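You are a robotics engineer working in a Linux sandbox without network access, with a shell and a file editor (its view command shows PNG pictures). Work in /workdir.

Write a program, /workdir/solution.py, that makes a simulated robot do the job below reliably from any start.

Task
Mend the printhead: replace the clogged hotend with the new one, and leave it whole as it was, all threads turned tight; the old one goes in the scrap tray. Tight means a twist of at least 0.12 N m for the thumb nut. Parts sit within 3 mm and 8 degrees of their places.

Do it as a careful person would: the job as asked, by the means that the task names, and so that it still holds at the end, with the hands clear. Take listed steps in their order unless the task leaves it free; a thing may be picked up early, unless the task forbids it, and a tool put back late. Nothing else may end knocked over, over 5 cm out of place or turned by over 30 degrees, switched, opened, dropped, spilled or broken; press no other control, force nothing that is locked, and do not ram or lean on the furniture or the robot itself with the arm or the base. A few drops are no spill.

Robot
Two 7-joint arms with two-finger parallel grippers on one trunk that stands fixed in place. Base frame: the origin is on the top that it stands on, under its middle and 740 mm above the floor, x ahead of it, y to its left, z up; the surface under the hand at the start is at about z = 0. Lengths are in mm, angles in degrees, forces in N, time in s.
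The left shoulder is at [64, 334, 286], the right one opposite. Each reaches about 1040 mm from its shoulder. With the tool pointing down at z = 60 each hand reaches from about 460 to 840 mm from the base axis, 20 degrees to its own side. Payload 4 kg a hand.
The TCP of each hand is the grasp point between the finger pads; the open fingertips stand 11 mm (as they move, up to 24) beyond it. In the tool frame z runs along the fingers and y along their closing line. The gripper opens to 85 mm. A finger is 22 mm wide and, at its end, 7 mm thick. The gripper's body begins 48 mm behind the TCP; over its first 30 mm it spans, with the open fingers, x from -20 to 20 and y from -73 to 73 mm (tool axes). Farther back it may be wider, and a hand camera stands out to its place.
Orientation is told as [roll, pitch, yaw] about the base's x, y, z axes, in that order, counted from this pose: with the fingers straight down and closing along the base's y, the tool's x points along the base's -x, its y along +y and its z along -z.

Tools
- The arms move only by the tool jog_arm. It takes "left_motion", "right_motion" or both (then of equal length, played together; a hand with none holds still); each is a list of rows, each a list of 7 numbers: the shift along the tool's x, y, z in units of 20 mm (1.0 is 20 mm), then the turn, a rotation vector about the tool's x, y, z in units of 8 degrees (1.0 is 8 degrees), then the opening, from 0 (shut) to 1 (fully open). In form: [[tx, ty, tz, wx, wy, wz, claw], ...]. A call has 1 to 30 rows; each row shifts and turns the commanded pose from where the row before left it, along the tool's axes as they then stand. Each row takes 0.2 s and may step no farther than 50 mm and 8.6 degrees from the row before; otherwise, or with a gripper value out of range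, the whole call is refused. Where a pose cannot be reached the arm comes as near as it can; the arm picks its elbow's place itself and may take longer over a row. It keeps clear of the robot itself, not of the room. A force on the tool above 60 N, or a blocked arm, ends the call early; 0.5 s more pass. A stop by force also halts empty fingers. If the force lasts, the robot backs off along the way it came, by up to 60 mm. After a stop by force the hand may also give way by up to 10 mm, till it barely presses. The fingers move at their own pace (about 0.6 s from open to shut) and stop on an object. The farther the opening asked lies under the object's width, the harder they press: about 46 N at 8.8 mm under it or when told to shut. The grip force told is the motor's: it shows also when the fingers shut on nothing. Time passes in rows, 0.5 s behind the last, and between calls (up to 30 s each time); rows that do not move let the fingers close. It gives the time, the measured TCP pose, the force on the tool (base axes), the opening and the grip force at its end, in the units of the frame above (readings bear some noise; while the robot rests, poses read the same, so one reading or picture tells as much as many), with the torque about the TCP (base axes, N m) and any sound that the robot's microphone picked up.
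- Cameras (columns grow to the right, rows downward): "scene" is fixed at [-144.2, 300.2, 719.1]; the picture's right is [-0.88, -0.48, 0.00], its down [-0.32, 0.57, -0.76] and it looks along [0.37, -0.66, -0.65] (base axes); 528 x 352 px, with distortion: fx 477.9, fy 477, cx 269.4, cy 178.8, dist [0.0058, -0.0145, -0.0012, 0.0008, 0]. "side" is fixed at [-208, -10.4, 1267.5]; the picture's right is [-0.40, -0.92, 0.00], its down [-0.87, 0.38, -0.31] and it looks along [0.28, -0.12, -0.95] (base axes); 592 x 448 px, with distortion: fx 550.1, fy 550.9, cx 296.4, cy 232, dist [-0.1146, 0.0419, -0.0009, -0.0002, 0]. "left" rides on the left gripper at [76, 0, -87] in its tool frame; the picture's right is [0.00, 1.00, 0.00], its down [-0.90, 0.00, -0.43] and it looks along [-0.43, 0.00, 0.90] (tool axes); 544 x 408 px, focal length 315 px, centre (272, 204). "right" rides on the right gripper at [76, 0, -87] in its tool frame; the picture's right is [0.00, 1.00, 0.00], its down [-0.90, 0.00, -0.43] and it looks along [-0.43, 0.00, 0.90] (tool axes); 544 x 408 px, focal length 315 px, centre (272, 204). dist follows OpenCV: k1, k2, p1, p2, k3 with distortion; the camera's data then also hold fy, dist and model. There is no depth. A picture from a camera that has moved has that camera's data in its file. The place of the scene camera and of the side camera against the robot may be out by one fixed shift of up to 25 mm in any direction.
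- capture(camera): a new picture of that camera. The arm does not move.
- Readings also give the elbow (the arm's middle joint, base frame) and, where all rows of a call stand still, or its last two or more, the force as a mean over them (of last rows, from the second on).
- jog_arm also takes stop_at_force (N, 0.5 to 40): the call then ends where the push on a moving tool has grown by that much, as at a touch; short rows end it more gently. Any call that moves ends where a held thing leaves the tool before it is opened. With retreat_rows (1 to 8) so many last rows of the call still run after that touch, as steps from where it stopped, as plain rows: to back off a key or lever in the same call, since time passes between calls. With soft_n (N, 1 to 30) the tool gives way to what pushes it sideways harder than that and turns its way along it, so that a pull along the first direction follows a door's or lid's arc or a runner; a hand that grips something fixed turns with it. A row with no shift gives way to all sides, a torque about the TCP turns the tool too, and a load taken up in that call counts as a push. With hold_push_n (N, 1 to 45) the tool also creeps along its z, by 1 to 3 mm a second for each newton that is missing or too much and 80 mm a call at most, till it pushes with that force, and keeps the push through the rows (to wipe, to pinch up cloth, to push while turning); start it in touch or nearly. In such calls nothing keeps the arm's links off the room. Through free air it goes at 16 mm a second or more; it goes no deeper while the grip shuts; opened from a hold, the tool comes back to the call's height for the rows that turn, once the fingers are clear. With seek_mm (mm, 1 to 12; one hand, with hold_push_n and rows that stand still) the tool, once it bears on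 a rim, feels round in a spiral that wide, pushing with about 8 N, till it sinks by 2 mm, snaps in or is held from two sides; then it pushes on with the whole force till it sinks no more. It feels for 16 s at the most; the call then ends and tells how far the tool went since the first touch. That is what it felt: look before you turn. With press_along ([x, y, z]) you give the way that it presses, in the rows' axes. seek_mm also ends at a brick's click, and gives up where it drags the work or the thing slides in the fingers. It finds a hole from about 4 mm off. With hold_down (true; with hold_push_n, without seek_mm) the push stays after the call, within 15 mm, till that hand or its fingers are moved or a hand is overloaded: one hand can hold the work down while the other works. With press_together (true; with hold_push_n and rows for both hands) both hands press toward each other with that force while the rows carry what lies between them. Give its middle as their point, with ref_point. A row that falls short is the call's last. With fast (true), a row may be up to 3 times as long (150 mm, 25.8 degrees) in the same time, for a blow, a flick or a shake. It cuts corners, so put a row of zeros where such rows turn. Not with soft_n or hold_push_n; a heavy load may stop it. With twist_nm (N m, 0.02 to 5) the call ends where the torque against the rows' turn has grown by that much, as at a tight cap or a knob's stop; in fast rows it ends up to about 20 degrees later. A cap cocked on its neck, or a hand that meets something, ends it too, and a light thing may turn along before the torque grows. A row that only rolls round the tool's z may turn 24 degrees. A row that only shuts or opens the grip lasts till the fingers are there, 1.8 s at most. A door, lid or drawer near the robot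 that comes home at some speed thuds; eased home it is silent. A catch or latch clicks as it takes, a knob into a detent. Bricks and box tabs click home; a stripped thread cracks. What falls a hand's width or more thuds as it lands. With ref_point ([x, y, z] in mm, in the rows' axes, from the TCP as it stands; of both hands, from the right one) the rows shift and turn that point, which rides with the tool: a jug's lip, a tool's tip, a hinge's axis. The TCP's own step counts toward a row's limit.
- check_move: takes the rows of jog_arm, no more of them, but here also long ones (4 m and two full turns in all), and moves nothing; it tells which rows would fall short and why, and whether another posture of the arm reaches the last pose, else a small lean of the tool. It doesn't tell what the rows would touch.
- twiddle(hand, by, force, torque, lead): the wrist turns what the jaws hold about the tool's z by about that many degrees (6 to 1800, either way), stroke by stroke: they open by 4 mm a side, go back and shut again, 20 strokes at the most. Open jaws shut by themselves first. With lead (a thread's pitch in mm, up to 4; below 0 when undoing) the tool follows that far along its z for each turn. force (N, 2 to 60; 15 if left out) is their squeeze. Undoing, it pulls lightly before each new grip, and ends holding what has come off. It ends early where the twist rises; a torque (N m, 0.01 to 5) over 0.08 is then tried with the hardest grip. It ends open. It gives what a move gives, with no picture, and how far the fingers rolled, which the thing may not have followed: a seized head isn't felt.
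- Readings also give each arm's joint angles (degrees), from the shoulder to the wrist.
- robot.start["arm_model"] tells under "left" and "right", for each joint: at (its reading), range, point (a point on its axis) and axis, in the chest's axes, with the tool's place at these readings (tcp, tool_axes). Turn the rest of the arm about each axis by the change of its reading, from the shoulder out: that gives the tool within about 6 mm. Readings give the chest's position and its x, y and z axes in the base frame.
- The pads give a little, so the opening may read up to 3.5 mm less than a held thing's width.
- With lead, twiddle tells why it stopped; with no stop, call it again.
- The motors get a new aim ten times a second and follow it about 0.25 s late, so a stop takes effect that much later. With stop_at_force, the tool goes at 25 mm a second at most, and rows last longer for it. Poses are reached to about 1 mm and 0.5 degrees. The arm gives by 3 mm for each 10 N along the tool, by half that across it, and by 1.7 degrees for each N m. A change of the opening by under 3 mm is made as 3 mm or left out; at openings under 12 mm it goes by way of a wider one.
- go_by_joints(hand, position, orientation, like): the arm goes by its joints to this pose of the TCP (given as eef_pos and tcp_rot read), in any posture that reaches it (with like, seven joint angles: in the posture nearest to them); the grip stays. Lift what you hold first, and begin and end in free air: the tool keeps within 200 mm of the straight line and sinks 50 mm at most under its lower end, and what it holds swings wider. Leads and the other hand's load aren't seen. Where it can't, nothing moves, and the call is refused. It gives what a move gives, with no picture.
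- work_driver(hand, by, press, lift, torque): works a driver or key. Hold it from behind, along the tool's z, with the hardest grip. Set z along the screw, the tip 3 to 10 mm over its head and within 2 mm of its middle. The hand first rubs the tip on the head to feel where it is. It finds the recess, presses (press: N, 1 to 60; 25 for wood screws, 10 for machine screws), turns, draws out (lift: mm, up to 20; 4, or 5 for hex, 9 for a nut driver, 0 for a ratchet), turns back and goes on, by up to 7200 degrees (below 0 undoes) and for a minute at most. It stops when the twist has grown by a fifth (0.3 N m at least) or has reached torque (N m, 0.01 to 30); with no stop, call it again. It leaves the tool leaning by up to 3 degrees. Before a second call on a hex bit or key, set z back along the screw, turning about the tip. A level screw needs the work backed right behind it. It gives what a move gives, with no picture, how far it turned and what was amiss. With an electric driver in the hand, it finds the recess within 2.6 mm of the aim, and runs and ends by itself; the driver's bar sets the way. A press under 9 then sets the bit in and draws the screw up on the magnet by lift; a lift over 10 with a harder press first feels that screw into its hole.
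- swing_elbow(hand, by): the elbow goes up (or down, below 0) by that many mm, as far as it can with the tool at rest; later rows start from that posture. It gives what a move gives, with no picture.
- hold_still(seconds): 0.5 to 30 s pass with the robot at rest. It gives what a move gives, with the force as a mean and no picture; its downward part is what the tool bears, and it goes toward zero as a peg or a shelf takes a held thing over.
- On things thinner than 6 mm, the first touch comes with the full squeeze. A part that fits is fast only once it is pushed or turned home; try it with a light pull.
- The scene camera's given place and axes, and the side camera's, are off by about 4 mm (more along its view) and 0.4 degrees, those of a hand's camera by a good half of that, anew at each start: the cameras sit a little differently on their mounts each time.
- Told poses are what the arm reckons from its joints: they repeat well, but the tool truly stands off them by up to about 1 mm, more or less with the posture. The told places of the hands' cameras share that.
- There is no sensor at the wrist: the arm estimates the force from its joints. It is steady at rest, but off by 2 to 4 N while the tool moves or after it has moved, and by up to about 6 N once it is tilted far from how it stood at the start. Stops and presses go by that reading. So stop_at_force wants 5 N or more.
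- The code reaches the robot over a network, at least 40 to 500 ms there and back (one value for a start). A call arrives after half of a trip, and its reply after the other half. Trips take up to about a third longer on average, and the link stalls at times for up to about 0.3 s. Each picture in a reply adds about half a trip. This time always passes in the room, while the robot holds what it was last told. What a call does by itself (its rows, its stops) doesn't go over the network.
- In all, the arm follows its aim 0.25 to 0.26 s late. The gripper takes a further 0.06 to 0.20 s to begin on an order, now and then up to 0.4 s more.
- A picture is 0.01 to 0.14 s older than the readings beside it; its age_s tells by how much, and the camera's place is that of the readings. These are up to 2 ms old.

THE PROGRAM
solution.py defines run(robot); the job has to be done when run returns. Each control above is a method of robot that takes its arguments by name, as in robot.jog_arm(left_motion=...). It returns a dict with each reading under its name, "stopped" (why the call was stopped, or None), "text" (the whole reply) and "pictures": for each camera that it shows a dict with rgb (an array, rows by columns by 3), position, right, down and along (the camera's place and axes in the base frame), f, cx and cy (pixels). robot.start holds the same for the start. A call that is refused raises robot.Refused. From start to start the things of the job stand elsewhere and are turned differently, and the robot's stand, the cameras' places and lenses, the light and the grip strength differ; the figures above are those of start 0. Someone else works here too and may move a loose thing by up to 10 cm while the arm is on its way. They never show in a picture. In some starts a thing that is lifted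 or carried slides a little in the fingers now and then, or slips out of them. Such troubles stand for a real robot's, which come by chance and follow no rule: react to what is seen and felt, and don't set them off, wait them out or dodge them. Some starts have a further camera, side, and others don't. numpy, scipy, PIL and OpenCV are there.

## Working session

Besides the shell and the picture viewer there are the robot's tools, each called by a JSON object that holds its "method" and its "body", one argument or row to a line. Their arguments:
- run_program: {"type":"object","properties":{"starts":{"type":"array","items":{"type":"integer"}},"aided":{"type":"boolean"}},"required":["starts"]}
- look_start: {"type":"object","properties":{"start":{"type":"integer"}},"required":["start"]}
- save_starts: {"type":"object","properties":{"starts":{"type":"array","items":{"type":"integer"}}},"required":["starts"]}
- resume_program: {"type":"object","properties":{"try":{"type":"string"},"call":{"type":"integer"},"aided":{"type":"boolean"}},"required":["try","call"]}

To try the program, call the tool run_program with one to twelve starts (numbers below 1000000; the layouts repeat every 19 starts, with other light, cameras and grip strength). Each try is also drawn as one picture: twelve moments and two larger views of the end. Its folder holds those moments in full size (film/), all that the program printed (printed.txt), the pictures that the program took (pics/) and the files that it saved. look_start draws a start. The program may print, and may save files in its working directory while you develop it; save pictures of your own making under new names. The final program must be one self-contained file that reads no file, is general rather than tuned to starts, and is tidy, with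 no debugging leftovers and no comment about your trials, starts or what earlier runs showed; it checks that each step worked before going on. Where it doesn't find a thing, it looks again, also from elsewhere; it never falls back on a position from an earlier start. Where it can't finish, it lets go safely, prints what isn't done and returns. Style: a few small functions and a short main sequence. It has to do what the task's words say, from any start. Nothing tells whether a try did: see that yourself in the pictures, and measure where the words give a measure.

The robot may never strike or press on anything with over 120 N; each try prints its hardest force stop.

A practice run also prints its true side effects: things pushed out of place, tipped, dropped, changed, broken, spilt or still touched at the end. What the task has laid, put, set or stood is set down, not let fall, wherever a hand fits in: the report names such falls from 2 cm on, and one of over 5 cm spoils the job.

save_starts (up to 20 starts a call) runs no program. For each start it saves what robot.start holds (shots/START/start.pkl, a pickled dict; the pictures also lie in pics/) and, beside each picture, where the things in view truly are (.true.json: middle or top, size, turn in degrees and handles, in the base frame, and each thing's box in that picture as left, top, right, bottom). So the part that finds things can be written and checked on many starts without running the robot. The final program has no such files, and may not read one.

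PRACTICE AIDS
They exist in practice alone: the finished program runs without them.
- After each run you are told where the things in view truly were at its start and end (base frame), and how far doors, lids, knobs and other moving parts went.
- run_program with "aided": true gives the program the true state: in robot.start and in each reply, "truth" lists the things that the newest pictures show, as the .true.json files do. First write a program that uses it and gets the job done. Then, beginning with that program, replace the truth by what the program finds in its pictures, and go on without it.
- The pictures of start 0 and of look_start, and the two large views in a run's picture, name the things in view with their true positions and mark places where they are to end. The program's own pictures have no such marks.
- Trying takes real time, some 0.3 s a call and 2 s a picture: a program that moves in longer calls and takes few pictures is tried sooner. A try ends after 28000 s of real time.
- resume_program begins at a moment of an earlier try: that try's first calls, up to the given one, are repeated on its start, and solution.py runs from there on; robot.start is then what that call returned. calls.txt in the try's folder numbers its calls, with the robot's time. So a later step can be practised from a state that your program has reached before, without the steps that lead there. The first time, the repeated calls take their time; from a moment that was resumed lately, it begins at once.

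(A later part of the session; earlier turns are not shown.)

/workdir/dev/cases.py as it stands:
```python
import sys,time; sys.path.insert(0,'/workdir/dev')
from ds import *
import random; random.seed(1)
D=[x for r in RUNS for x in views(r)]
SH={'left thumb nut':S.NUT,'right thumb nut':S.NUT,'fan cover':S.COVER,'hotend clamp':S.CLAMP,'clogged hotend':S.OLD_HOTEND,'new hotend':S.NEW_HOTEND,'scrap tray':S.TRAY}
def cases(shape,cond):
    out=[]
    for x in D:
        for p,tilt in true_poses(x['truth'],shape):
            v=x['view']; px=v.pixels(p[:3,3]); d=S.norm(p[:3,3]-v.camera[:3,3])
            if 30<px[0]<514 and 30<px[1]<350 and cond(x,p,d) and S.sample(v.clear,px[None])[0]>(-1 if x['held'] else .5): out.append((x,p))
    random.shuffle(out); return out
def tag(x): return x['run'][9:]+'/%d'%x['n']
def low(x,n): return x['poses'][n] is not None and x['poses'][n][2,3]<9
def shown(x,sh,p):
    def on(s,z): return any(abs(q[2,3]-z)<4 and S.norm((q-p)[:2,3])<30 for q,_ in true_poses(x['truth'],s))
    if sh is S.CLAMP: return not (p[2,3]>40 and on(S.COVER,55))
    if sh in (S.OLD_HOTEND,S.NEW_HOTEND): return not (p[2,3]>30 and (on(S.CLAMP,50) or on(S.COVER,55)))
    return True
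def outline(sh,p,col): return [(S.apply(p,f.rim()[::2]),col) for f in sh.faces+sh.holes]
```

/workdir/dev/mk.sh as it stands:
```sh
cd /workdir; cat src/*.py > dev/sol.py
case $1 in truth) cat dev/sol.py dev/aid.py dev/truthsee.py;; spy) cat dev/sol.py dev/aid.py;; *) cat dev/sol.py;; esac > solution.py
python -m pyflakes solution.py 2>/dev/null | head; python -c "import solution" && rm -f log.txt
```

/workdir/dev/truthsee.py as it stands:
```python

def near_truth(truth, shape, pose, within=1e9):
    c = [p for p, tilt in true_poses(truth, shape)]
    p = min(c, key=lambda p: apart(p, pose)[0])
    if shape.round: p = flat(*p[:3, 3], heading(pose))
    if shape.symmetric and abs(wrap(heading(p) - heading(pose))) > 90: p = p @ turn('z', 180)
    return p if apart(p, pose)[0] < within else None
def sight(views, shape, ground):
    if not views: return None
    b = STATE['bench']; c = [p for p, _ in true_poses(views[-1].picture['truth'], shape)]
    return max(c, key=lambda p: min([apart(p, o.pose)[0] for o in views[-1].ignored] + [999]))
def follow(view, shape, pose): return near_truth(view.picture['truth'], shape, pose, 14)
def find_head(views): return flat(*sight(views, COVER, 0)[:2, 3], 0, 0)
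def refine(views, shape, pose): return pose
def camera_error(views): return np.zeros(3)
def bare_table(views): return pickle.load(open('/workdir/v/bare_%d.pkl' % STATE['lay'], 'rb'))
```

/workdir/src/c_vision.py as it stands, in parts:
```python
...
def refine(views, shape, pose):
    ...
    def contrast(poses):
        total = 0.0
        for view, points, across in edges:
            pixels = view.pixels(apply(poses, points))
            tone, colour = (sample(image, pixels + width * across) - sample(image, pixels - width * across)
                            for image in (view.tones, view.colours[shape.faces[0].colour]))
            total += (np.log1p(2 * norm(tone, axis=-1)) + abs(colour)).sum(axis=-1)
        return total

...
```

```bash
cd /workdir; cat src/e_job.py
```

```text
# ---------------------------------------------------------------- the work

RIGHT_FOLDED = shift(-77, -650.5, 266.6) @ turn("xyz", (-1.9, 3.4, 9.9)) @ turn("y", 180)
RIGHT_FOLDED_JOINTS = (0, -25, 90, 110, 30, 70, -90)   # leaning back, out of the left arm's way
RIGHT_REST_JOINTS = (-90, 0, 0, 110, 0, 70, 0)
LEANS = (0, 8, -8, 15, -15, 22, -22, 30, -30, 38, -38)


class Bench:
    """Knows where the things are and handles them, with one arm at a time; the left one where it can."""

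    def __init__(self, robot):
        self.left = Arm(robot, "left", hub=(190, -80), rest=(250, 230, 390, 0),
                        lookouts=((240, -130, 330, 0), (120, -130, 330, 0), (310, 100, 330, 0)))
        self.right = Arm(robot, "right", hub=(225, -490), rest=(60, -580, 330, -90),
                         lookouts=((285, -420, 350, -20), (60, -580, 330, -90)))
        self.arm = self.right
        self.nuts = [Part(f"{side} thumb nut", NUT, shift(0, y, NUT_SEAT))
                     for side, y in (("left", STUD_Y), ("right", -STUD_Y))]
        self.cover = Part("fan cover", COVER, flat(0, 0, COVER_SEAT, 90))
        self.clamp = Part("hotend clamp", CLAMP, flat(0, 0, CLAMP_SEAT, 90))
        self.old = Part("clogged hotend", OLD_HOTEND, shift(z=HOTEND_SEAT))
        self.new = Part("new hotend", NEW_HOTEND, shift(z=HOTEND_SEAT))
        self.tray = Part("scrap tray", TRAY)
        self.parts = [*self.nuts, self.cover, self.clamp, self.old, self.new, self.tray]
        self.head = self.bare = self.leaflet = None
        self.held = self.hold = None    # the part in the fingers, and the tool's pose in its frame

    def use(self, arm):
        if arm is not self.arm:
            self.arm.approach(self.arm.rest, FULL_OPEN)
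            if arm is self.left:
                self.right.by_joints(RIGHT_FOLDED, RIGHT_FOLDED_JOINTS)
            else:
                self.right.by_joints(self.right.rest, RIGHT_REST_JOINTS)
            self.arm = arm

    # ---- finding things

    def survey(self, arm):
        self.use(arm)
        views = []
        for pose in arm.lookouts:
            arm.approach(pose, FULL_OPEN)
            views.append(arm.look())
        arm.camera_error = camera_error(views)
        return [View(view.picture, view.gap, arm.camera_error) for view in views]

    def take_stock(self):
        """Lifts the hands clear of the leaflet, looks the table over and measures where the printhead is."""
        for arm in (self.left, self.right):
            arm.move(above(arm.aim, 320))
        for _ in range(2):
            views = self.survey(self.right) + self.survey(self.left)
            self.head = find_head(views)
            if self.head is not None:
                break
        else:
            raise Stuck("the printhead is not to be seen")
        self.bare = bare_table(views)
        self.leaflet = self.left.leaflet = self.right.leaflet = Leaflet(self.bare)
        close = [self.look_at(self.head @ shift(z=NUT_SEAT), yaw) for yaw in (0, -90)]
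        self.head = refine(close, COVER, self.head @ self.cover.seat) @ inv(self.cover.seat)
        for part in (*self.nuts, self.cover, self.clamp, self.old):
            part.pose = self.head @ part.seat
        for part in (self.tray, self.new):
            if not self.spot(part, views):
                self.search(part)

    def look_at(self, pose, yaw=0, height=90):
        """A picture of a place from near by, the camera as close to the given side as is comfortable."""
        tools = [flat(*pose[:2, 3], max(TRAVEL_Z, pose[2, 3] + height), yaw + more) @ shift(x, y) @ DOWN
                 for more in range(0, 360, 30) for x in (10, 50, 90) for y in (0, 40, -40)]
        extra = [abs(wrap(heading(tool) - yaw)) / 10 + apart(tool, pose)[0] / 10 for tool in tools]
        cost = self.strain(self.arm, np.array(tools), 60) + extra
        for index in np.argsort(cost)[:12]:
            if np.isfinite(cost[index]) and self.arm.route(tools[index], 60):
                self.arm.approach(tools[index], 60)
                return self.arm.look()
        raise Mishap("no place from which to look")

    def others(self, *parts):
        return [other for other in self.parts if other.pose is not None and other not in (*parts, self.held)]

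    def ground(self, part):
        """The height at which the part would rest on each cell of the table; nan where it cannot lie."""
        height = np.where(distance_from(self.bare) < part.shape.size[1] / 2 + 30, 0, np.nan)
        below = [solid(self.head, *box) for box in HEAD_BOXES]
        below += [part_solid(other, TRAY_FLOOR if other is self.tray else None) for other in self.others(part)]
        for obstacle in below:
            frame, half, _ = obstacle
            top = half[2] - frame[2, 3]
            height = np.where(distance_to(obstacle, TABLE + (0, 0, top)) < 1, np.fmax(height, top), height)
        return height

    def spot(self, part, views):
        """Takes the part's pose from the pictures; tells whether they show it."""
        alike = [other for other in self.others(part) if other.shape.faces[0].colour == part.shape.faces[0].colour]
        pose = sight([View(view.picture, view.gap, view.error, alike) for view in views], part.shape, self.ground(part))
        if pose is None:
            return False
        flipped = part.shape.symmetric and part.pose is not None and abs(wrap(heading(pose) - heading(part.pose))) > 90
        part.pose = pose @ turn("z", 180 * flipped)
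        return True

    def search(self, part):
        """Looks for a part: around where it was, then from all lookouts."""
        views = []
        for yaw in () if part.pose is None else (0, -90):
            with suppress(Mishap):
                views.append(self.look_at(flat(*part.pose[:2, 3], 0, 0), yaw, height=190))
        for arm in (self.left, self.right):
            if self.spot(part, views):
                return
            views += self.survey(arm)
        if not self.spot(part, views):
            raise Stuck(f"the {part.name} is not to be seen")

    def confirm(self, part, view):
        """Measures anew the pose of a part that should not have moved."""
        seen = follow(view, part.shape, part.pose)
        if seen is None or apart(seen, part.pose)[0] > 7:
            raise Mishap(f"the {part.name} is not where it should be")
        part.pose = seen

    # ---- choosing grasps and places

    def strain(self, arm, tools, opening, touching=()):
        """How awkward each tool pose is: near an obstacle, at the end of the reach or of the last joint's range."""
        balls = hand_balls(opening)
        centres = apply(tools, balls[:, :3])
        posts = [solid(shift(*a.base), (0, 0), (0, 0), (0, SHOULDER_Z), 66) for a in (self.left, self.right)]
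        posts.append(solid(shift(*MAST), (0, 0), (0, 0), (0, 200), 50))
        things = [solid(self.head, *box) for box in HEAD_BOXES] + [part_solid(part) for part in self.others(*touching)]
        cost = self.leaflet.rise(tools, opening, margin=10) / 2
        for obstacles, wanted, least in ((posts, 3, -12), (things, 3, -5)):
            room = np.min([distance_to(obstacle, centres) - balls[:, 3] for obstacle in obstacles], axis=(0, 2))
            cost = cost + np.where(room < least, np.inf, 2 * np.maximum(0, wanted - room))
        reach = norm(centres[:, -1] - [*arm.base, SHOULDER_Z], axis=1)
        spare = np.minimum(reach - WRIST_RANGE[0], WRIST_RANGE[1] - reach)
        spin = np.abs([arm.polar(tool)[5] for tool in tools])
        return cost + np.where(spare < 0, np.inf, 2 * np.maximum(0, 25 - spare)) + np.maximum(0, spin - 135) / 2

    def free_places(self, part):
        """Poses on bare table near the printhead, in reach of the left arm; for a hotend, of both arms."""
        spread = np.hypot(*part.shape.size[:2]) / 2
        limits = [distance_from(~self.bare) - max(32, spread + 6), self.leaflet.distance - spread - 30,
                  TABLE[..., 0] - 25, norm(TABLE[..., :2] - MAST, axis=-1) - 150]
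        for obstacle in [solid(self.head, *HEAD_BOXES[0])] + [part_solid(other) for other in self.others(part)]:
            limits.append(distance_to(obstacle, TABLE) - spread - 14)
        for arm in (self.left, self.right):
            radius = norm(TABLE[..., :2] - arm.base, axis=-1)
            limits += [radius - 232, 680 - radius] if arm is self.left or not part.shape.symmetric else [radius - 185]
        room = np.min(limits, axis=0)
        merit = np.where(room < 0, -np.inf, 10 * np.minimum(room, 18) - norm(TABLE - self.head[:3, 3], axis=-1))
        places = []
        while len(places) < 24 and np.isfinite(merit.max()):
            spot = TABLE[np.unravel_index(merit.argmax(), merit.shape)]
            places += [(len(places) * 2 + abs(more) / 30, flat(*spot, heading(part.pose) + more))
                       for more in (0, 90, -90, 180)]
            merit[norm(TABLE - spot, axis=-1) < 50] = -np.inf
        return places

    def tray_places(self, part):
        return [(abs(x) / 4, self.tray.pose @ flat(x, 0, TRAY_FLOOR, yaw) @ shift(12))
                for x in (0, 18, -18) for yaw in range(0, 360, 45)]

    def seat_places(self, part):
        if part.shape.round:
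            return [(0, self.head @ part.seat @ flat(0, 0, NUT_TRAVEL, yaw)) for yaw in range(0, 360, 20)]
        return [(0, self.head @ part.seat)]

    def ranked_places(self, arm, part, hold, places):
        """(cost, place) for the places that suit this hold, the best first."""
        if not places:
            return []
        tools = np.array([place @ hold for _, place in places])
        costs = self.strain(arm, tools, part.shape.opening, (part, self.tray)) + [cost for cost, _ in places]
        return [(costs[i], places[i][1]) for i in np.argsort(costs) if np.isfinite(costs[i])]

    def ranked_grasps(self, arm, part, places, rough):
        """(cost, grasp, hold, place), the best first. A rough grasp comes askew and shifts the part into the hold."""
        shape, options = part.shape, []
        askew = [(0, 0)]
        if rough:
            askew = list(itertools.product((0,) if shape.round else (0, 20, -20, 35, -35), (0, 10, -10, 18, -18)))
        for yaw, pitch in itertools.product(range(0, 360, 30 if shape.round else 180), LEANS if rough else LEANS[:7]):
            hold = grasp(shape, yaw, pitch)
            for end_cost, place in self.ranked_places(arm, part, hold, places)[:1]:
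                grasps = np.array([grasp(shape, yaw + skew, pitch, roll) for skew, roll in askew])
                costs = self.strain(arm, part.pose @ grasps, shape.opening, (part,)) + end_cost + abs(pitch)
                for cost, one, (skew, roll) in zip(costs, grasps, askew):
                    failures = sum(np.allclose(one, failed) for failed in part.tried)
                    options.append((cost + abs(skew) + 3 * abs(roll) + 12 * failures, one, hold, place))
        return sorted((option for option in options if np.isfinite(option[0])), key=lambda option: option[0])

    def choose_grasp(self, part, places, arms, rough=False):
        """A grasp that serves both the part's pose and one of the places, or None. Changes arms where that helps."""
        for arm in arms:
            options = self.ranked_grasps(arm, part, places(part), rough)
            if options:
                self.use(arm)
            for _, one, hold, place in options[:30 if rough else 8]:
                if all(arm.route(tool, part.shape.opening + 4) for tool in (part.pose @ one, place @ hold)):
                    return one, hold
        return None

    # ---- picking and placing

    def has(self, part):
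        return abs(self.arm.gap - part.shape.size[1]) < 3

    def check_grip(self, part):
        if not self.has(part):
            raise Mishap(f"the {part.name} is not in the fingers")

    def pick(self, part, one, hold):
        arm = self.arm
        arm.approach(part.pose @ one, part.shape.opening)
        self.confirm(part, arm.look())
        part.tried.append(one)
        goal = part.pose @ one
        arm.move(above(goal))
        if not arm.come_down(goal):
            raise Mishap(f"the fingers met something beside the {part.name}")
        across, _, along = (inv(goal) @ arm.tcp)[:3, 3]
        arm.set_fingers(0)
        self.check_grip(part)
        self.lift(part, hold @ shift(across, 0, along))
        part.tried.clear()

    def lift(self, part, hold):
        self.held, self.hold = part, hold
        start = self.arm.aim
        for force in (8, 14):
            left = self.arm.feel_to(above(start), force)
            self.check_grip(part)
            if left < 4:
                return
        self.arm.feel_to(start)
        self.held = None
        raise Mishap(f"the {part.name} does not come free")

    def put(self, places, fitted=False):
        """Sets the held part down at the best of the places; a fitted one is felt onto its studs or into its pocket."""
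        arm, part = self.arm, self.held
        options = self.ranked_places(arm, part, self.hold, places(part))[:16]
        place = next((place for _, place in options if arm.route(place @ self.hold, part.shape.opening)), None)
        if place is None:
            raise Mishap(f"no place suits this hold on the {part.name}")
        under = [self.tray] if places == self.tray_places else []
        arm.approach(place @ self.hold)
        arm.trim()
        for thing in under:
            self.confirm(thing, arm.look())
        self.set_down(place @ self.hold, fitted)
        arm.set_fingers(part.shape.opening)
        self.held, part.pose = None, place
        arm.move(above(arm.aim))
        view = arm.look()
        for thing in [part] + under:
            self.confirm(thing, view)
        if fitted and not self.is_seated(part):
            raise Mishap(f"the {part.name} did not stay in its seat")

    def set_down(self, goal, fitted):
        arm, part = self.arm, self.held
        for _ in range(3):
            self.check_grip(part)
            arm.feel_to(shift(z=-4) @ goal)
            if fitted and self.has(part) and arm.tcp[2, 3] > goal[2, 3] + 1.5:
                arm.play([arm.aim] * 3, hold_push_n=8, seek_mm=3)
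            if self.has(part) and arm.tcp[2, 3] < goal[2, 3] + (part.shape.slack if fitted else 9):
                return
        self.bare &= norm(TABLE[..., :2] - goal[:2, 3], axis=-1) > 20
        raise Mishap(f"the {part.name} does not go down into its place")

    def is_seated(self, part):
        """Whether the part was last seen in its pocket or on its studs."""
        off = inv(self.head @ part.seat) @ part.pose
        return norm(off[:2, 3]) < 6 if part.shape.round else norm(off[:2, 3]) < 3 and abs(heading(off)) < 5

    def back_off(self):
        """Rises from the work and lays down what is held: on the table, or else where it came from."""
        arm, part = self.arm, self.held
        if part is not None and not self.has(part):
            self.held, part.pose = None, arm.tcp @ inv(self.hold)
        if self.held is None and not arm.opening:
            arm.set_fingers(min(FULL_OPEN, max(arm.gap + 12, NUT.opening)))
        arm.move(above(arm.aim))
        if self.held is not None:
            with suppress(Mishap):
                self.put(self.free_places)
        if self.held is not None:
            self.put(lambda held: [(0, held.pose)], fitted=self.is_seated(part))

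    def recover(self, part):
        self.back_off()
        self.search(part)
        if part is self.old:
            self.search(self.tray)

    def bring(self, part, places, fitted=False):
        """Takes the part to one of the places, by way of the table where no single grasp serves both ends."""
        troubled = False
        for _ in range(10):
            try:
                if troubled:
                    self.recover(part)
                    troubled = False
                    if places == self.free_places and part.pose[2, 3] < 1:
                        return
                if self.held is None and part.shape is NUT and self.is_seated(part):
                    self.unscrew(part)
                elif self.held is None:
                    both = (self.left, self.right)
                    direct = self.choose_grasp(part, places, both[:1] if fitted else both)
                    choice = direct or self.choose_grasp(part, self.free_places, both, rough=not self.is_seated(part))
                    if choice is None:
                        raise Stuck(f"the {part.name} is out of reach")
                    self.pick(part, *choice)
                    if not direct and places != self.free_places:
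                        self.put(self.free_places)
                        continue
                return self.put(places, fitted)
            except Mishap as why:
                print(f"trying again: {why}")
                troubled = True
        raise Stuck(f"the {part.name} could not be brought to its place")

    # ---- the thumb nuts

    def reach_for(self, nut):
        """Opens the fingers round the nut. Gives the tool's poses over the longest comfortable stroke, anticlockwise."""
        self.use(self.left)
        arm, stud, options = self.arm, self.head @ nut.seat, []
        for pitch in LEANS[:7]:
            step = 7.5 if pitch else 22.5
            tools = np.array([stud @ grasp(NUT, yaw, pitch) for yaw in np.arange(0, 720, step)])
            costs = self.strain(arm, tools, NUT.opening, self.parts)
            for stroke, first in itertools.product((270, 180, 135, 90, 67.5, 45), range(len(tools) // 2)):
                span = slice(first, first + round(stroke / step) + 1)
                effort = (5 + 0.4 * stroke / step) * 360 / stroke
                options.append((effort + abs(pitch) / 2 + costs[span].max(), list(tools[span])))
        reachable = {}
        for cost, sweep in sorted(options, key=lambda option: option[0])[:150]:
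            middle = sweep[len(sweep) // 2]
            for pose in (middle, sweep[0], sweep[-1]):
                key = pose.round(2).tobytes()
                if key not in reachable:
                    reachable[key] = np.isfinite(cost) and arm.route(pose, NUT.opening) is not None
                if not reachable[key]:
                    break
            else:
                arm.approach(middle, NUT.opening)
                self.confirm(nut, arm.look())
                if not arm.come_down(middle):
                    raise Mishap(f"the fingers met something beside the {nut.name}")
                return sweep
        raise Stuck(f"no room to turn the {nut.name}")

    def grip_anew(self, nut, sweep):
        """Goes back to the sweep's beginning with open fingers and grips the nut there."""
        arm = self.arm
        arm.set_fingers(NUT.opening)
        here = nearest(sweep, arm.aim)
        if not arm.play([sweep[here]] + sweep[here::-1] + sweep[:1]):
            raise Mishap(f"the hand met something beside the {nut.name}")
        arm.trim()
        arm.set_fingers(0)
        self.check_grip(nut)

    def stroke(self, nut, sweep, limit):
        """Turns the gripped nut along the sweep; tells how far."""
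        self.arm.play(sweep, twist_nm=limit)
        self.check_grip(nut)
        return max(15.0, nearest(sweep, self.arm.aim) * apart(*sweep[:2])[1])

    def comes_up(self, by):
        """Pulls lightly on the gripped nut."""
        start = self.arm.tcp[2, 3]
        self.arm.feel_to(shift(z=by) @ self.arm.aim, force=6)
        return self.arm.tcp[2, 3] > start + 3.5

    def unscrew(self, nut):
        """Turns the nut off its thread and lifts it from the stud."""
        sweep, turned = self.reach_for(nut), 0.0
        while turned < 12 * 360:
            risen = [shift(z=min(NUT_TRAVEL, PITCH * turned / 360)) @ pose for pose in sweep]
            self.grip_anew(nut, risen)
            if self.comes_up(by=12):
                nut.pose = self.head @ nut.seat @ shift(z=NUT_TRAVEL)
                return self.lift(nut, inv(nut.pose) @ risen[0])
            turned += self.stroke(nut, risen, limit=0.8)
        raise Stuck(f"the {nut.name} does not come off")

    def start_thread(self, nut, sweep):
        """Turns the nut until it no longer comes up."""
        for _ in range(6):
            self.grip_anew(nut, sweep)
            nut.turned = self.stroke(nut, [shift(z=-1) @ pose for pose in sweep], limit=0.4)
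            self.grip_anew(nut, sweep)
            if not self.comes_up(by=7):
                return
            nut.turned = 0.0
            self.arm.feel_to(sweep[0])
        raise Mishap(f"the {nut.name} does not catch its thread")

    def felt_twist(self, nut, sweep):
        """Creeps on until the twist rises. What the reading then drops by as the fingers open is what the nut bore."""
        arm, axis = self.arm, self.head @ nut.seat
        self.grip_anew(nut, sweep)
        slack = arm.twist
        for _ in range(11):
            arm.play([axis @ turn("z", -4) @ inv(axis) @ arm.aim])
            if arm.twist - slack > 1.5 * TIGHT:
                borne = arm.twist
                arm.set_fingers(NUT.opening)
                return borne - arm.twist
        return 0.0

    def run_down(self, nut, tighten):
        """Turns the nut to just short of its seat or, to tighten it, on until it bears the twist that is asked for."""
        sweep = self.reach_for(nut)[::-1]
        if not nut.turned:
            self.start_thread(nut, sweep)
        pressed = [shift(z=-0.5) @ pose for pose in sweep]
        goal = 360 * (NUT_TRAVEL / PITCH - (0 if tighten else 0.5))
        for _ in range(12):
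            while nut.turned < goal:
                self.grip_anew(nut, sweep)
                nut.turned += self.stroke(nut, pressed, limit=0.4)
            if not tighten or self.felt_twist(nut, sweep) >= TIGHT:
                self.arm.set_fingers(NUT.opening)
                self.arm.move(above(self.arm.aim))
                nut.pose = self.head @ nut.seat
                return
            goal = nut.turned + 120
        raise Stuck(f"the {nut.name} does not get tight")

    def screw_down(self, nut, tighten):
        for attempt in range(5):
            try:
                if attempt:
                    self.recover(nut)
                if not self.is_seated(nut):
                    nut.turned = 0.0
                    self.bring(nut, self.seat_places, fitted=True)
                return self.run_down(nut, tighten)
            except Mishap as why:
                print(f"trying again: {why}")
        raise Stuck(f"the {nut.name} could not be screwed down")

    def stand_clear(self):
        self.use(self.left)
        self.left.approach(self.left.rest, FULL_OPEN)

    def let_go(self):
        """Leaves a job that cannot be finished, with nothing in the hand and nothing dropped."""
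        with suppress(Mishap):
            self.back_off()
        if self.held is not None:
            self.arm.feel_to(shift(z=-self.arm.aim[2, 3]) @ self.arm.aim)
            self.arm.set_fingers(self.held.shape.opening)
        with suppress(Mishap):
            self.stand_clear()


def steps(bench):
    first, second = bench.nuts
    yield "find the parts", bench.take_stock
    for part in (first, second, bench.cover, bench.clamp):
        yield f"take off the {part.name}", partial(bench.bring, part, bench.free_places)
    yield "put the clogged hotend in the scrap tray", partial(bench.bring, bench.old, bench.tray_places)
    for part in (bench.new, bench.clamp, bench.cover, first, second):
        yield f"put on the {part.name}", partial(bench.bring, part, bench.seat_places, fitted=True)
    yield f"run down the {first.name}", partial(bench.screw_down, first, tighten=False)
    for nut in (second, first, second):
        yield f"tighten the {nut.name}", partial(bench.screw_down, nut, tighten=True)
    yield "stand clear", bench.stand_clear


def run(robot):
    bench = Bench(robot)
    to_do = list(steps(bench))
    try:
        while to_do:
            to_do[0][1]()
            to_do.pop(0)
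    except (Stuck, Mishap, robot.Refused) as why:
        print(f"Stopped: {why}. Not done: {'; '.join(name for name, _ in to_do)}.")
        with suppress(robot.Refused):
            bench.let_go()
```

```bash
cd /workdir; cat dev/f1.py; cat dev/aid.py; cat dev/ed.py; nproc
```

```text
from cases import *
rng=np.random.default_rng(0)
want=sys.argv[1:] or list(SH); ims=[]
for name in ['left thumb nut','fan cover','hotend clamp','clogged hotend','new hotend','scrap tray']:
    if not any(w in name for w in want): continue
    sh=SH[name]
    C=cases(sh,lambda x,p,d:d<260 and not x['held'] and x['gap']<80 and S.norm((x['tcp'][:3,3]-p[:3,3])[:2])<70 and shown(x,sh,p))[:120]
    E=[];t=time.time();bad=[]
    for x,p in C:
        g=S.shift(*rng.uniform(-3,3,2))@p@S.turn('z',rng.uniform(-5,5))
        q=S.follow(x['view'],sh,g)
        if q is None: bad.append((tag(x),'none',round(float(S.likeness(x['view'],sh,p)),2),round(p[2,3])))
        else:
            e=(S.inv(p)@q); e=[*e[:2,3],0 if sh.round else S.heading(e),S.likeness(x['view'],sh,q),p[2,3]]; E.append(e)
            if not(S.norm(e[:2])>2 or abs(e[2])>3): continue
            bad.append((tag(x),np.round(e,1).tolist()))
        h=40 if sh.size[0]<50 else 120
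        ims.append(label(crop(x,p,h,240//(2*h),outline(sh,p,(0,255,0))+(outline(sh,q,(255,0,255)) if q is not None else [])),tag(x)))
    E=np.array(E); print(name,len(C),'t %.2f'%((time.time()-t)/len(C)),'mean',E.mean(0),'sd',E.std(0),'minlike',np.percentile(E[:,3],[0,10,50])); print('   ',len(bad),bad[:12])
grid(ims[:30],6,'/workdir/v/a.png')


# ================= development wrapper =================
import pickle, functools, traceback
np.set_printoptions(precision=1, suppress=True, linewidth=200)
LOG = open('log.txt', 'w'); STATE = dict(n=0, t=0, truth=[])
def log(*a): print('%6.1f' % STATE['t'], *a, file=LOG, flush=True)
NAMES = {NUT: 'thumb nut', COVER: 'fan cover', CLAMP: 'hotend clamp', NEW_HOTEND: 'new hotend', OLD_HOTEND: 'clogged hotend', TRAY: 'scrap tray'}
def true_poses(truth, shape):
    out = []
    for t in truth:
        if t['name'] == NAMES[shape]:
            c = t['centre']; hot = 'hotend' in t['name'] and 'clamp' not in t['name']
            p = flat(c[0], c[1], t['foot_top_z'][0], t['yaw'] + 90 * hot) @ shift(12 * hot)
            out.append((p, t['tilt']))
    return out
def P(p): return None if p is None else '(%.1f %.1f %.1f y%.1f t%.0f)' % (*p[:3, 3], heading(p), np.degrees(np.arccos(min(1, abs(p[2, 2])))))
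def brief(truth): return ' '.join('%s%s/%d/%d' % (t['name'].split()[-1][:5] if 'hotend' not in t['name'] or 'clamp' in t['name'] else t['name'][:3], [int(v) for v in t['centre']], t['yaw'], t['tilt']) for t in truth if t['name'] in NAMES.values())
class Spy:
    def __init__(s, r): s.r = r; s.start = r.start; s.Refused = r.Refused
    def __getattr__(s, name):
        def call(**k):
            try: o = getattr(s.r, name)(**k)
            except s.r.Refused as e: log('  REFUSED', name, str(e)[:200]); raise
            STATE['t'] = o.get('time_s', STATE['t']); STATE['truth'] = o.get('truth') or STATE['truth']
            side = 'right' if 'right_motion' in k or 'right' in (k.get('hand'), k.get('camera')) else 'left'
            if name == 'check_move':
                if 'every row' not in o['text']: log('    chk', o['text'][o['text'].find('('):][:90])
            elif name != 'capture':
                opts = {a: b for a, b in k.items() if 'motion' not in a and a not in ('position', 'orientation', 'like')}
                log('    ', name[:3], side[0], len(k.get(side + '_motion', [])), opts or '', o[side + '_eef_pos'], o[side + '_tcp_rot'], 'g', o[side + '_finger_gap'], o[side + '_grip_force'], 'F', o[side + '_force'], 'T', o[side + '_ft_torque'][2], 'q', [int(v) for v in o[side + '_joint angles']], (o['stopped'] or '')[:110], {a: b for a, b in o.items() if 'sound' in a or 'hear' in a} or '')
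            else:
                STATE['n'] += 1; pic = o['pictures'][side]; pic['truth'] = o.get('truth', []); pic['n'] = STATE['n']
                log('   pic', STATE['n'], brief(pic['truth']))
            return o
        return call
_look = Arm.look
def look(self):
    v = _look(self); b = STATE['bench']
    pickle.dump(dict(picture=v.picture, tcp=self.tcp, gap=v.gap, error=v.error, side=self.side, held=b.held and b.held.name, hold=b.hold, head=b.head, poses={p.name: p.pose for p in b.parts}), open('v%03d.pkl' % v.picture['n'], 'wb'))
    return v
Arm.look = look
def traced(cls, name):
    f = getattr(cls, name)
    def g(self, *a, **k):
        log('>', name, *[getattr(x, 'name', getattr(x, '__name__', getattr(x, 'side', P(x) if isinstance(x, np.ndarray) else ''))) for x in a], k or '')
        try: r = f(self, *a, **k)
        except (Mishap, Stuck) as e: log('<', name, '!!', e, '|', brief(STATE['truth'])); raise
        if isinstance(r, (float, bool, np.floating, np.bool_)): log('<', name, r, '|', brief([t for t in STATE['truth'] if 'nut' in t['name']]) if name in ('felt_twist', 'stroke') else '')
        return r
    setattr(cls, name, g)
for _n in 'take_stock search pick put set_down recover back_off let_go bring reach_for unscrew felt_twist screw_down run_down start_thread stroke'.split(): traced(Bench, _n)
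_confirm = Bench.confirm
def vs_truth(part, truth):
    c = [p for p, tilt in true_poses(truth, part.shape)]
    if not c or part.pose is None: return ''
    e = inv(min(c, key=lambda p: apart(p, part.pose)[0])) @ part.pose
    return 'err %s %.1f' % (e[:3, 3], 0 if part.shape.round else (heading(e) + 90) % 180 - 90)
def confirm(self, part, view):
    before = part.pose
    try: _confirm(self, part, view)
    except Mishap: log('  confirm FAILED', part.name, P(before), 'seen', P(follow(view, part.shape, before)), 'like %.2f' % likeness(view, part.shape, before)); raise
    log('  confirm', part.name, P(part.pose), 'moved %.1f' % apart(before, part.pose)[0], 'like %.2f' % likeness(view, part.shape, part.pose), vs_truth(part, view.picture['truth']))
Bench.confirm = confirm
_spot = Bench.spot
def spot(self, part, views):
    r = _spot(self, part, views)
    log('  spot', part.name, r, P(part.pose), len(views), vs_truth(part, [t for v in views for t in v.picture['truth']]), 'head', P(self.head)); return r
Bench.spot = spot
_run = run
_init = Bench.__init__
def init(self, robot): _init(self, robot); STATE['bench'] = self
Bench.__init__ = init
def run(robot):
    try: _run(Spy(robot))
    except Exception: log(traceback.format_exc()); print(traceback.format_exc()[-600:])
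def sub(p,a,b):
    p='/workdir/'+p; s=open(p).read(); assert s.count(a)==1,(p,s.count(a),a); open(p,'w').write(s.replace(a,b))
def cut(p,a,b,new):
    p='/workdir/'+p; s=open(p).read(); i=s.index(a); j=s.index(b,i) if b else len(s); open(p,'w').write(s[:i]+new+s[j:])
2
```

```bash
cd /workdir; sh dev/mk.sh truth; for l in 0 4 15; do (timeout 500 python dev/fake.py $l 2>&1 | tail -8) ; done
```

```text
trying again: the left thumb nut is not where it should be
trying again: the right thumb nut is not where it should be
trying again: the right thumb nut is not where it should be
sim 976.2000000000227 cpu 3.782492160797119
trying again: the left thumb nut is not where it should be
trying again: the right thumb nut is not where it should be
trying again: the left thumb nut is not where it should be
trying again: the right thumb nut is not where it should be
sim 939.6000000000197 cpu 4.2648961544036865
trying again: the left thumb nut is not where it should be
trying again: the right thumb nut is not where it should be
trying again: the right thumb nut is not where it should be
sim 1102.2000000000364 cpu 3.7596724033355713
```

```bash
cd /workdir; cp src/c_vision.py /tmp/c0.py; for w in 0 0.5 1; do sed "s/+ abs(colour))/+ $w * abs(colour))/" /tmp/c0.py > src/c_vision.py; sh dev/mk.sh spy; echo W=$w; (cd dev; python f1.py nut hotend | cut -c1-420); done; cp /tmp/c0.py src/c_vision.py
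```

```text
W=0
left thumb nut 120 t 0.04 mean [-0.07  0.15  0.    0.95 41.63] sd [ 0.59  0.69  0.    0.07 33.45] minlike [0.53 0.9  0.98]
    2 [('42/26', [-0.5, 2.2, 0.0, 1.0, 0.0]), ('45/42', [-1.7, 1.0, 0.0, 1.0, 0.0])]
hotend clamp 69 t 0.16 mean [-0.22  0.15  0.09  0.87 24.64] sd [ 0.57  0.52  0.32  0.07 25.  ] minlike [0.69 0.78 0.87]
    0 []
clogged hotend 55 t 0.12 mean [-0.01  0.05 -0.1   0.84 24.22] sd [ 0.79  0.57  0.47  0.08 15.6 ] minlike [0.62 0.75 0.84]
    0 []
new hotend 47 t 0.12 mean [-0.61  0.06 -0.07  0.99 12.26] sd [ 0.85  0.79  0.86  0.02 17.06] minlike [0.93 0.97 1.  ]
    5 [('57/19', [-2.1, 0.1, -0.9, 1.0, 0.0]), ('72/31', [-1.1, -2.5, -5.1, 1.0, 36.0]), ('55/29', [-1.9, 0.8, 0.0, 1.0, 0.0]), ('57/20', [-2.0, -0.5, 0.1, 1.0, 36.0]), ('50/26', [-2.1, 0.3, 0.3, 1.0, 0.0])]
W=0.5
left thumb nut 120 t 0.03 mean [-0.04  0.16  0.    0.95 41.63] sd [ 0.64  0.71  0.    0.07 33.45] minlike [0.53 0.89 0.98]
    3 [('42/26', [-0.5, 2.8, 0.0, 1.0, 0.0]), ('4/8', [-1.1, 1.7, 0.0, 1.0, 67.0]), ('57/6', [1.8, -1.0, 0.0, 0.9, 67.0])]
hotend clamp 69 t 0.14 mean [-0.2   0.12  0.07  0.87 24.64] sd [ 0.58  0.5   0.33  0.07 25.  ] minlike [0.69 0.78 0.87]
    0 []
clogged hotend 55 t 0.11 mean [-0.02  0.06 -0.07  0.84 24.22] sd [ 0.8   0.56  0.49  0.08 15.6 ] minlike [0.62 0.75 0.84]
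    0 []
new hotend 47 t 0.12 mean [-0.57  0.09 -0.    0.99 12.26] sd [ 0.87  0.68  0.34  0.01 17.06] minlike [0.93 0.98 1.  ]
    4 [('55/29', [-1.9, 0.7, 0.0, 1.0, 0.0]), ('41/23', [-2.1, 0.5, 0.5, 1.0, 0.0]), ('57/20', [-2.0, -0.6, -0.1, 1.0, 36.0]), ('50/26', [-2.1, 0.2, 0.1, 1.0, 0.0])]
W=1
left thumb nut 120 t 0.03 mean [ 0.06  0.26  0.    0.95 41.63] sd [ 0.79  0.85  0.    0.07 33.45] minlike [0.53 0.89 0.98]
    7 [('57/7', [1.8, -0.9, 0.0, 0.9, 67.0]), ('42/26', [-0.4, 3.0, 0.0, 1.0, 0.0]), ('4/8', [-1.2, 2.0, 0.0, 1.0, 67.0]), ('17/7', [1.6, -1.2, 0.0, 0.8, 67.0]), ('42/43', [-0.5, 2.6, 0.0, 1.0, 72.0]), ('42/13', [0.8, 1.9, 0.0, 1.0, 0.0]), ('42/42', [1.6, 2.0, 0.0, 1.0, 72.0])]
hotend clamp 69 t 0.16 mean [-0.17  0.09  0.05  0.86 24.64] sd [ 0.59  0.49  0.37  0.07 25.  ] minlike [0.69 0.78 0.86]
    0 []
clogged hotend 55 t 0.13 mean [-0.03  0.06 -0.08  0.84 24.22] sd [ 0.8   0.58  0.46  0.08 15.6 ] minlike [0.62 0.75 0.84]
    0 []
new hotend 47 t 0.13 mean [-0.57  0.09  0.01  0.99 12.26] sd [ 0.89  0.69  0.32  0.01 17.06] minlike [0.93 0.98 1.  ]
    5 [('61/19', [-0.8, 2.0, 0.3, 1.0, 0.0]), ('55/29', [-1.9, 0.7, 0.1, 1.0, 0.0]), ('41/23', [-2.2, 0.5, 0.5, 1.0, 0.0]), ('57/20', [-2.1, -0.6, -0.0, 1.0, 36.0]), ('50/26', [-2.1, 0.2, 0.0, 1.0, 0.0])]
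```

```bash
cd /workdir; sed -i "s/+ abs(colour))/+ abs(colour) \/ 2)/" src/c_vision.py; grep -n "abs(colour)" src/c_vision.py; sh dev/mk.sh spy
```

```text
194:            total += (np.log1p(2 * norm(tone, axis=-1)) + abs(colour) / 2).sum(axis=-1)
```

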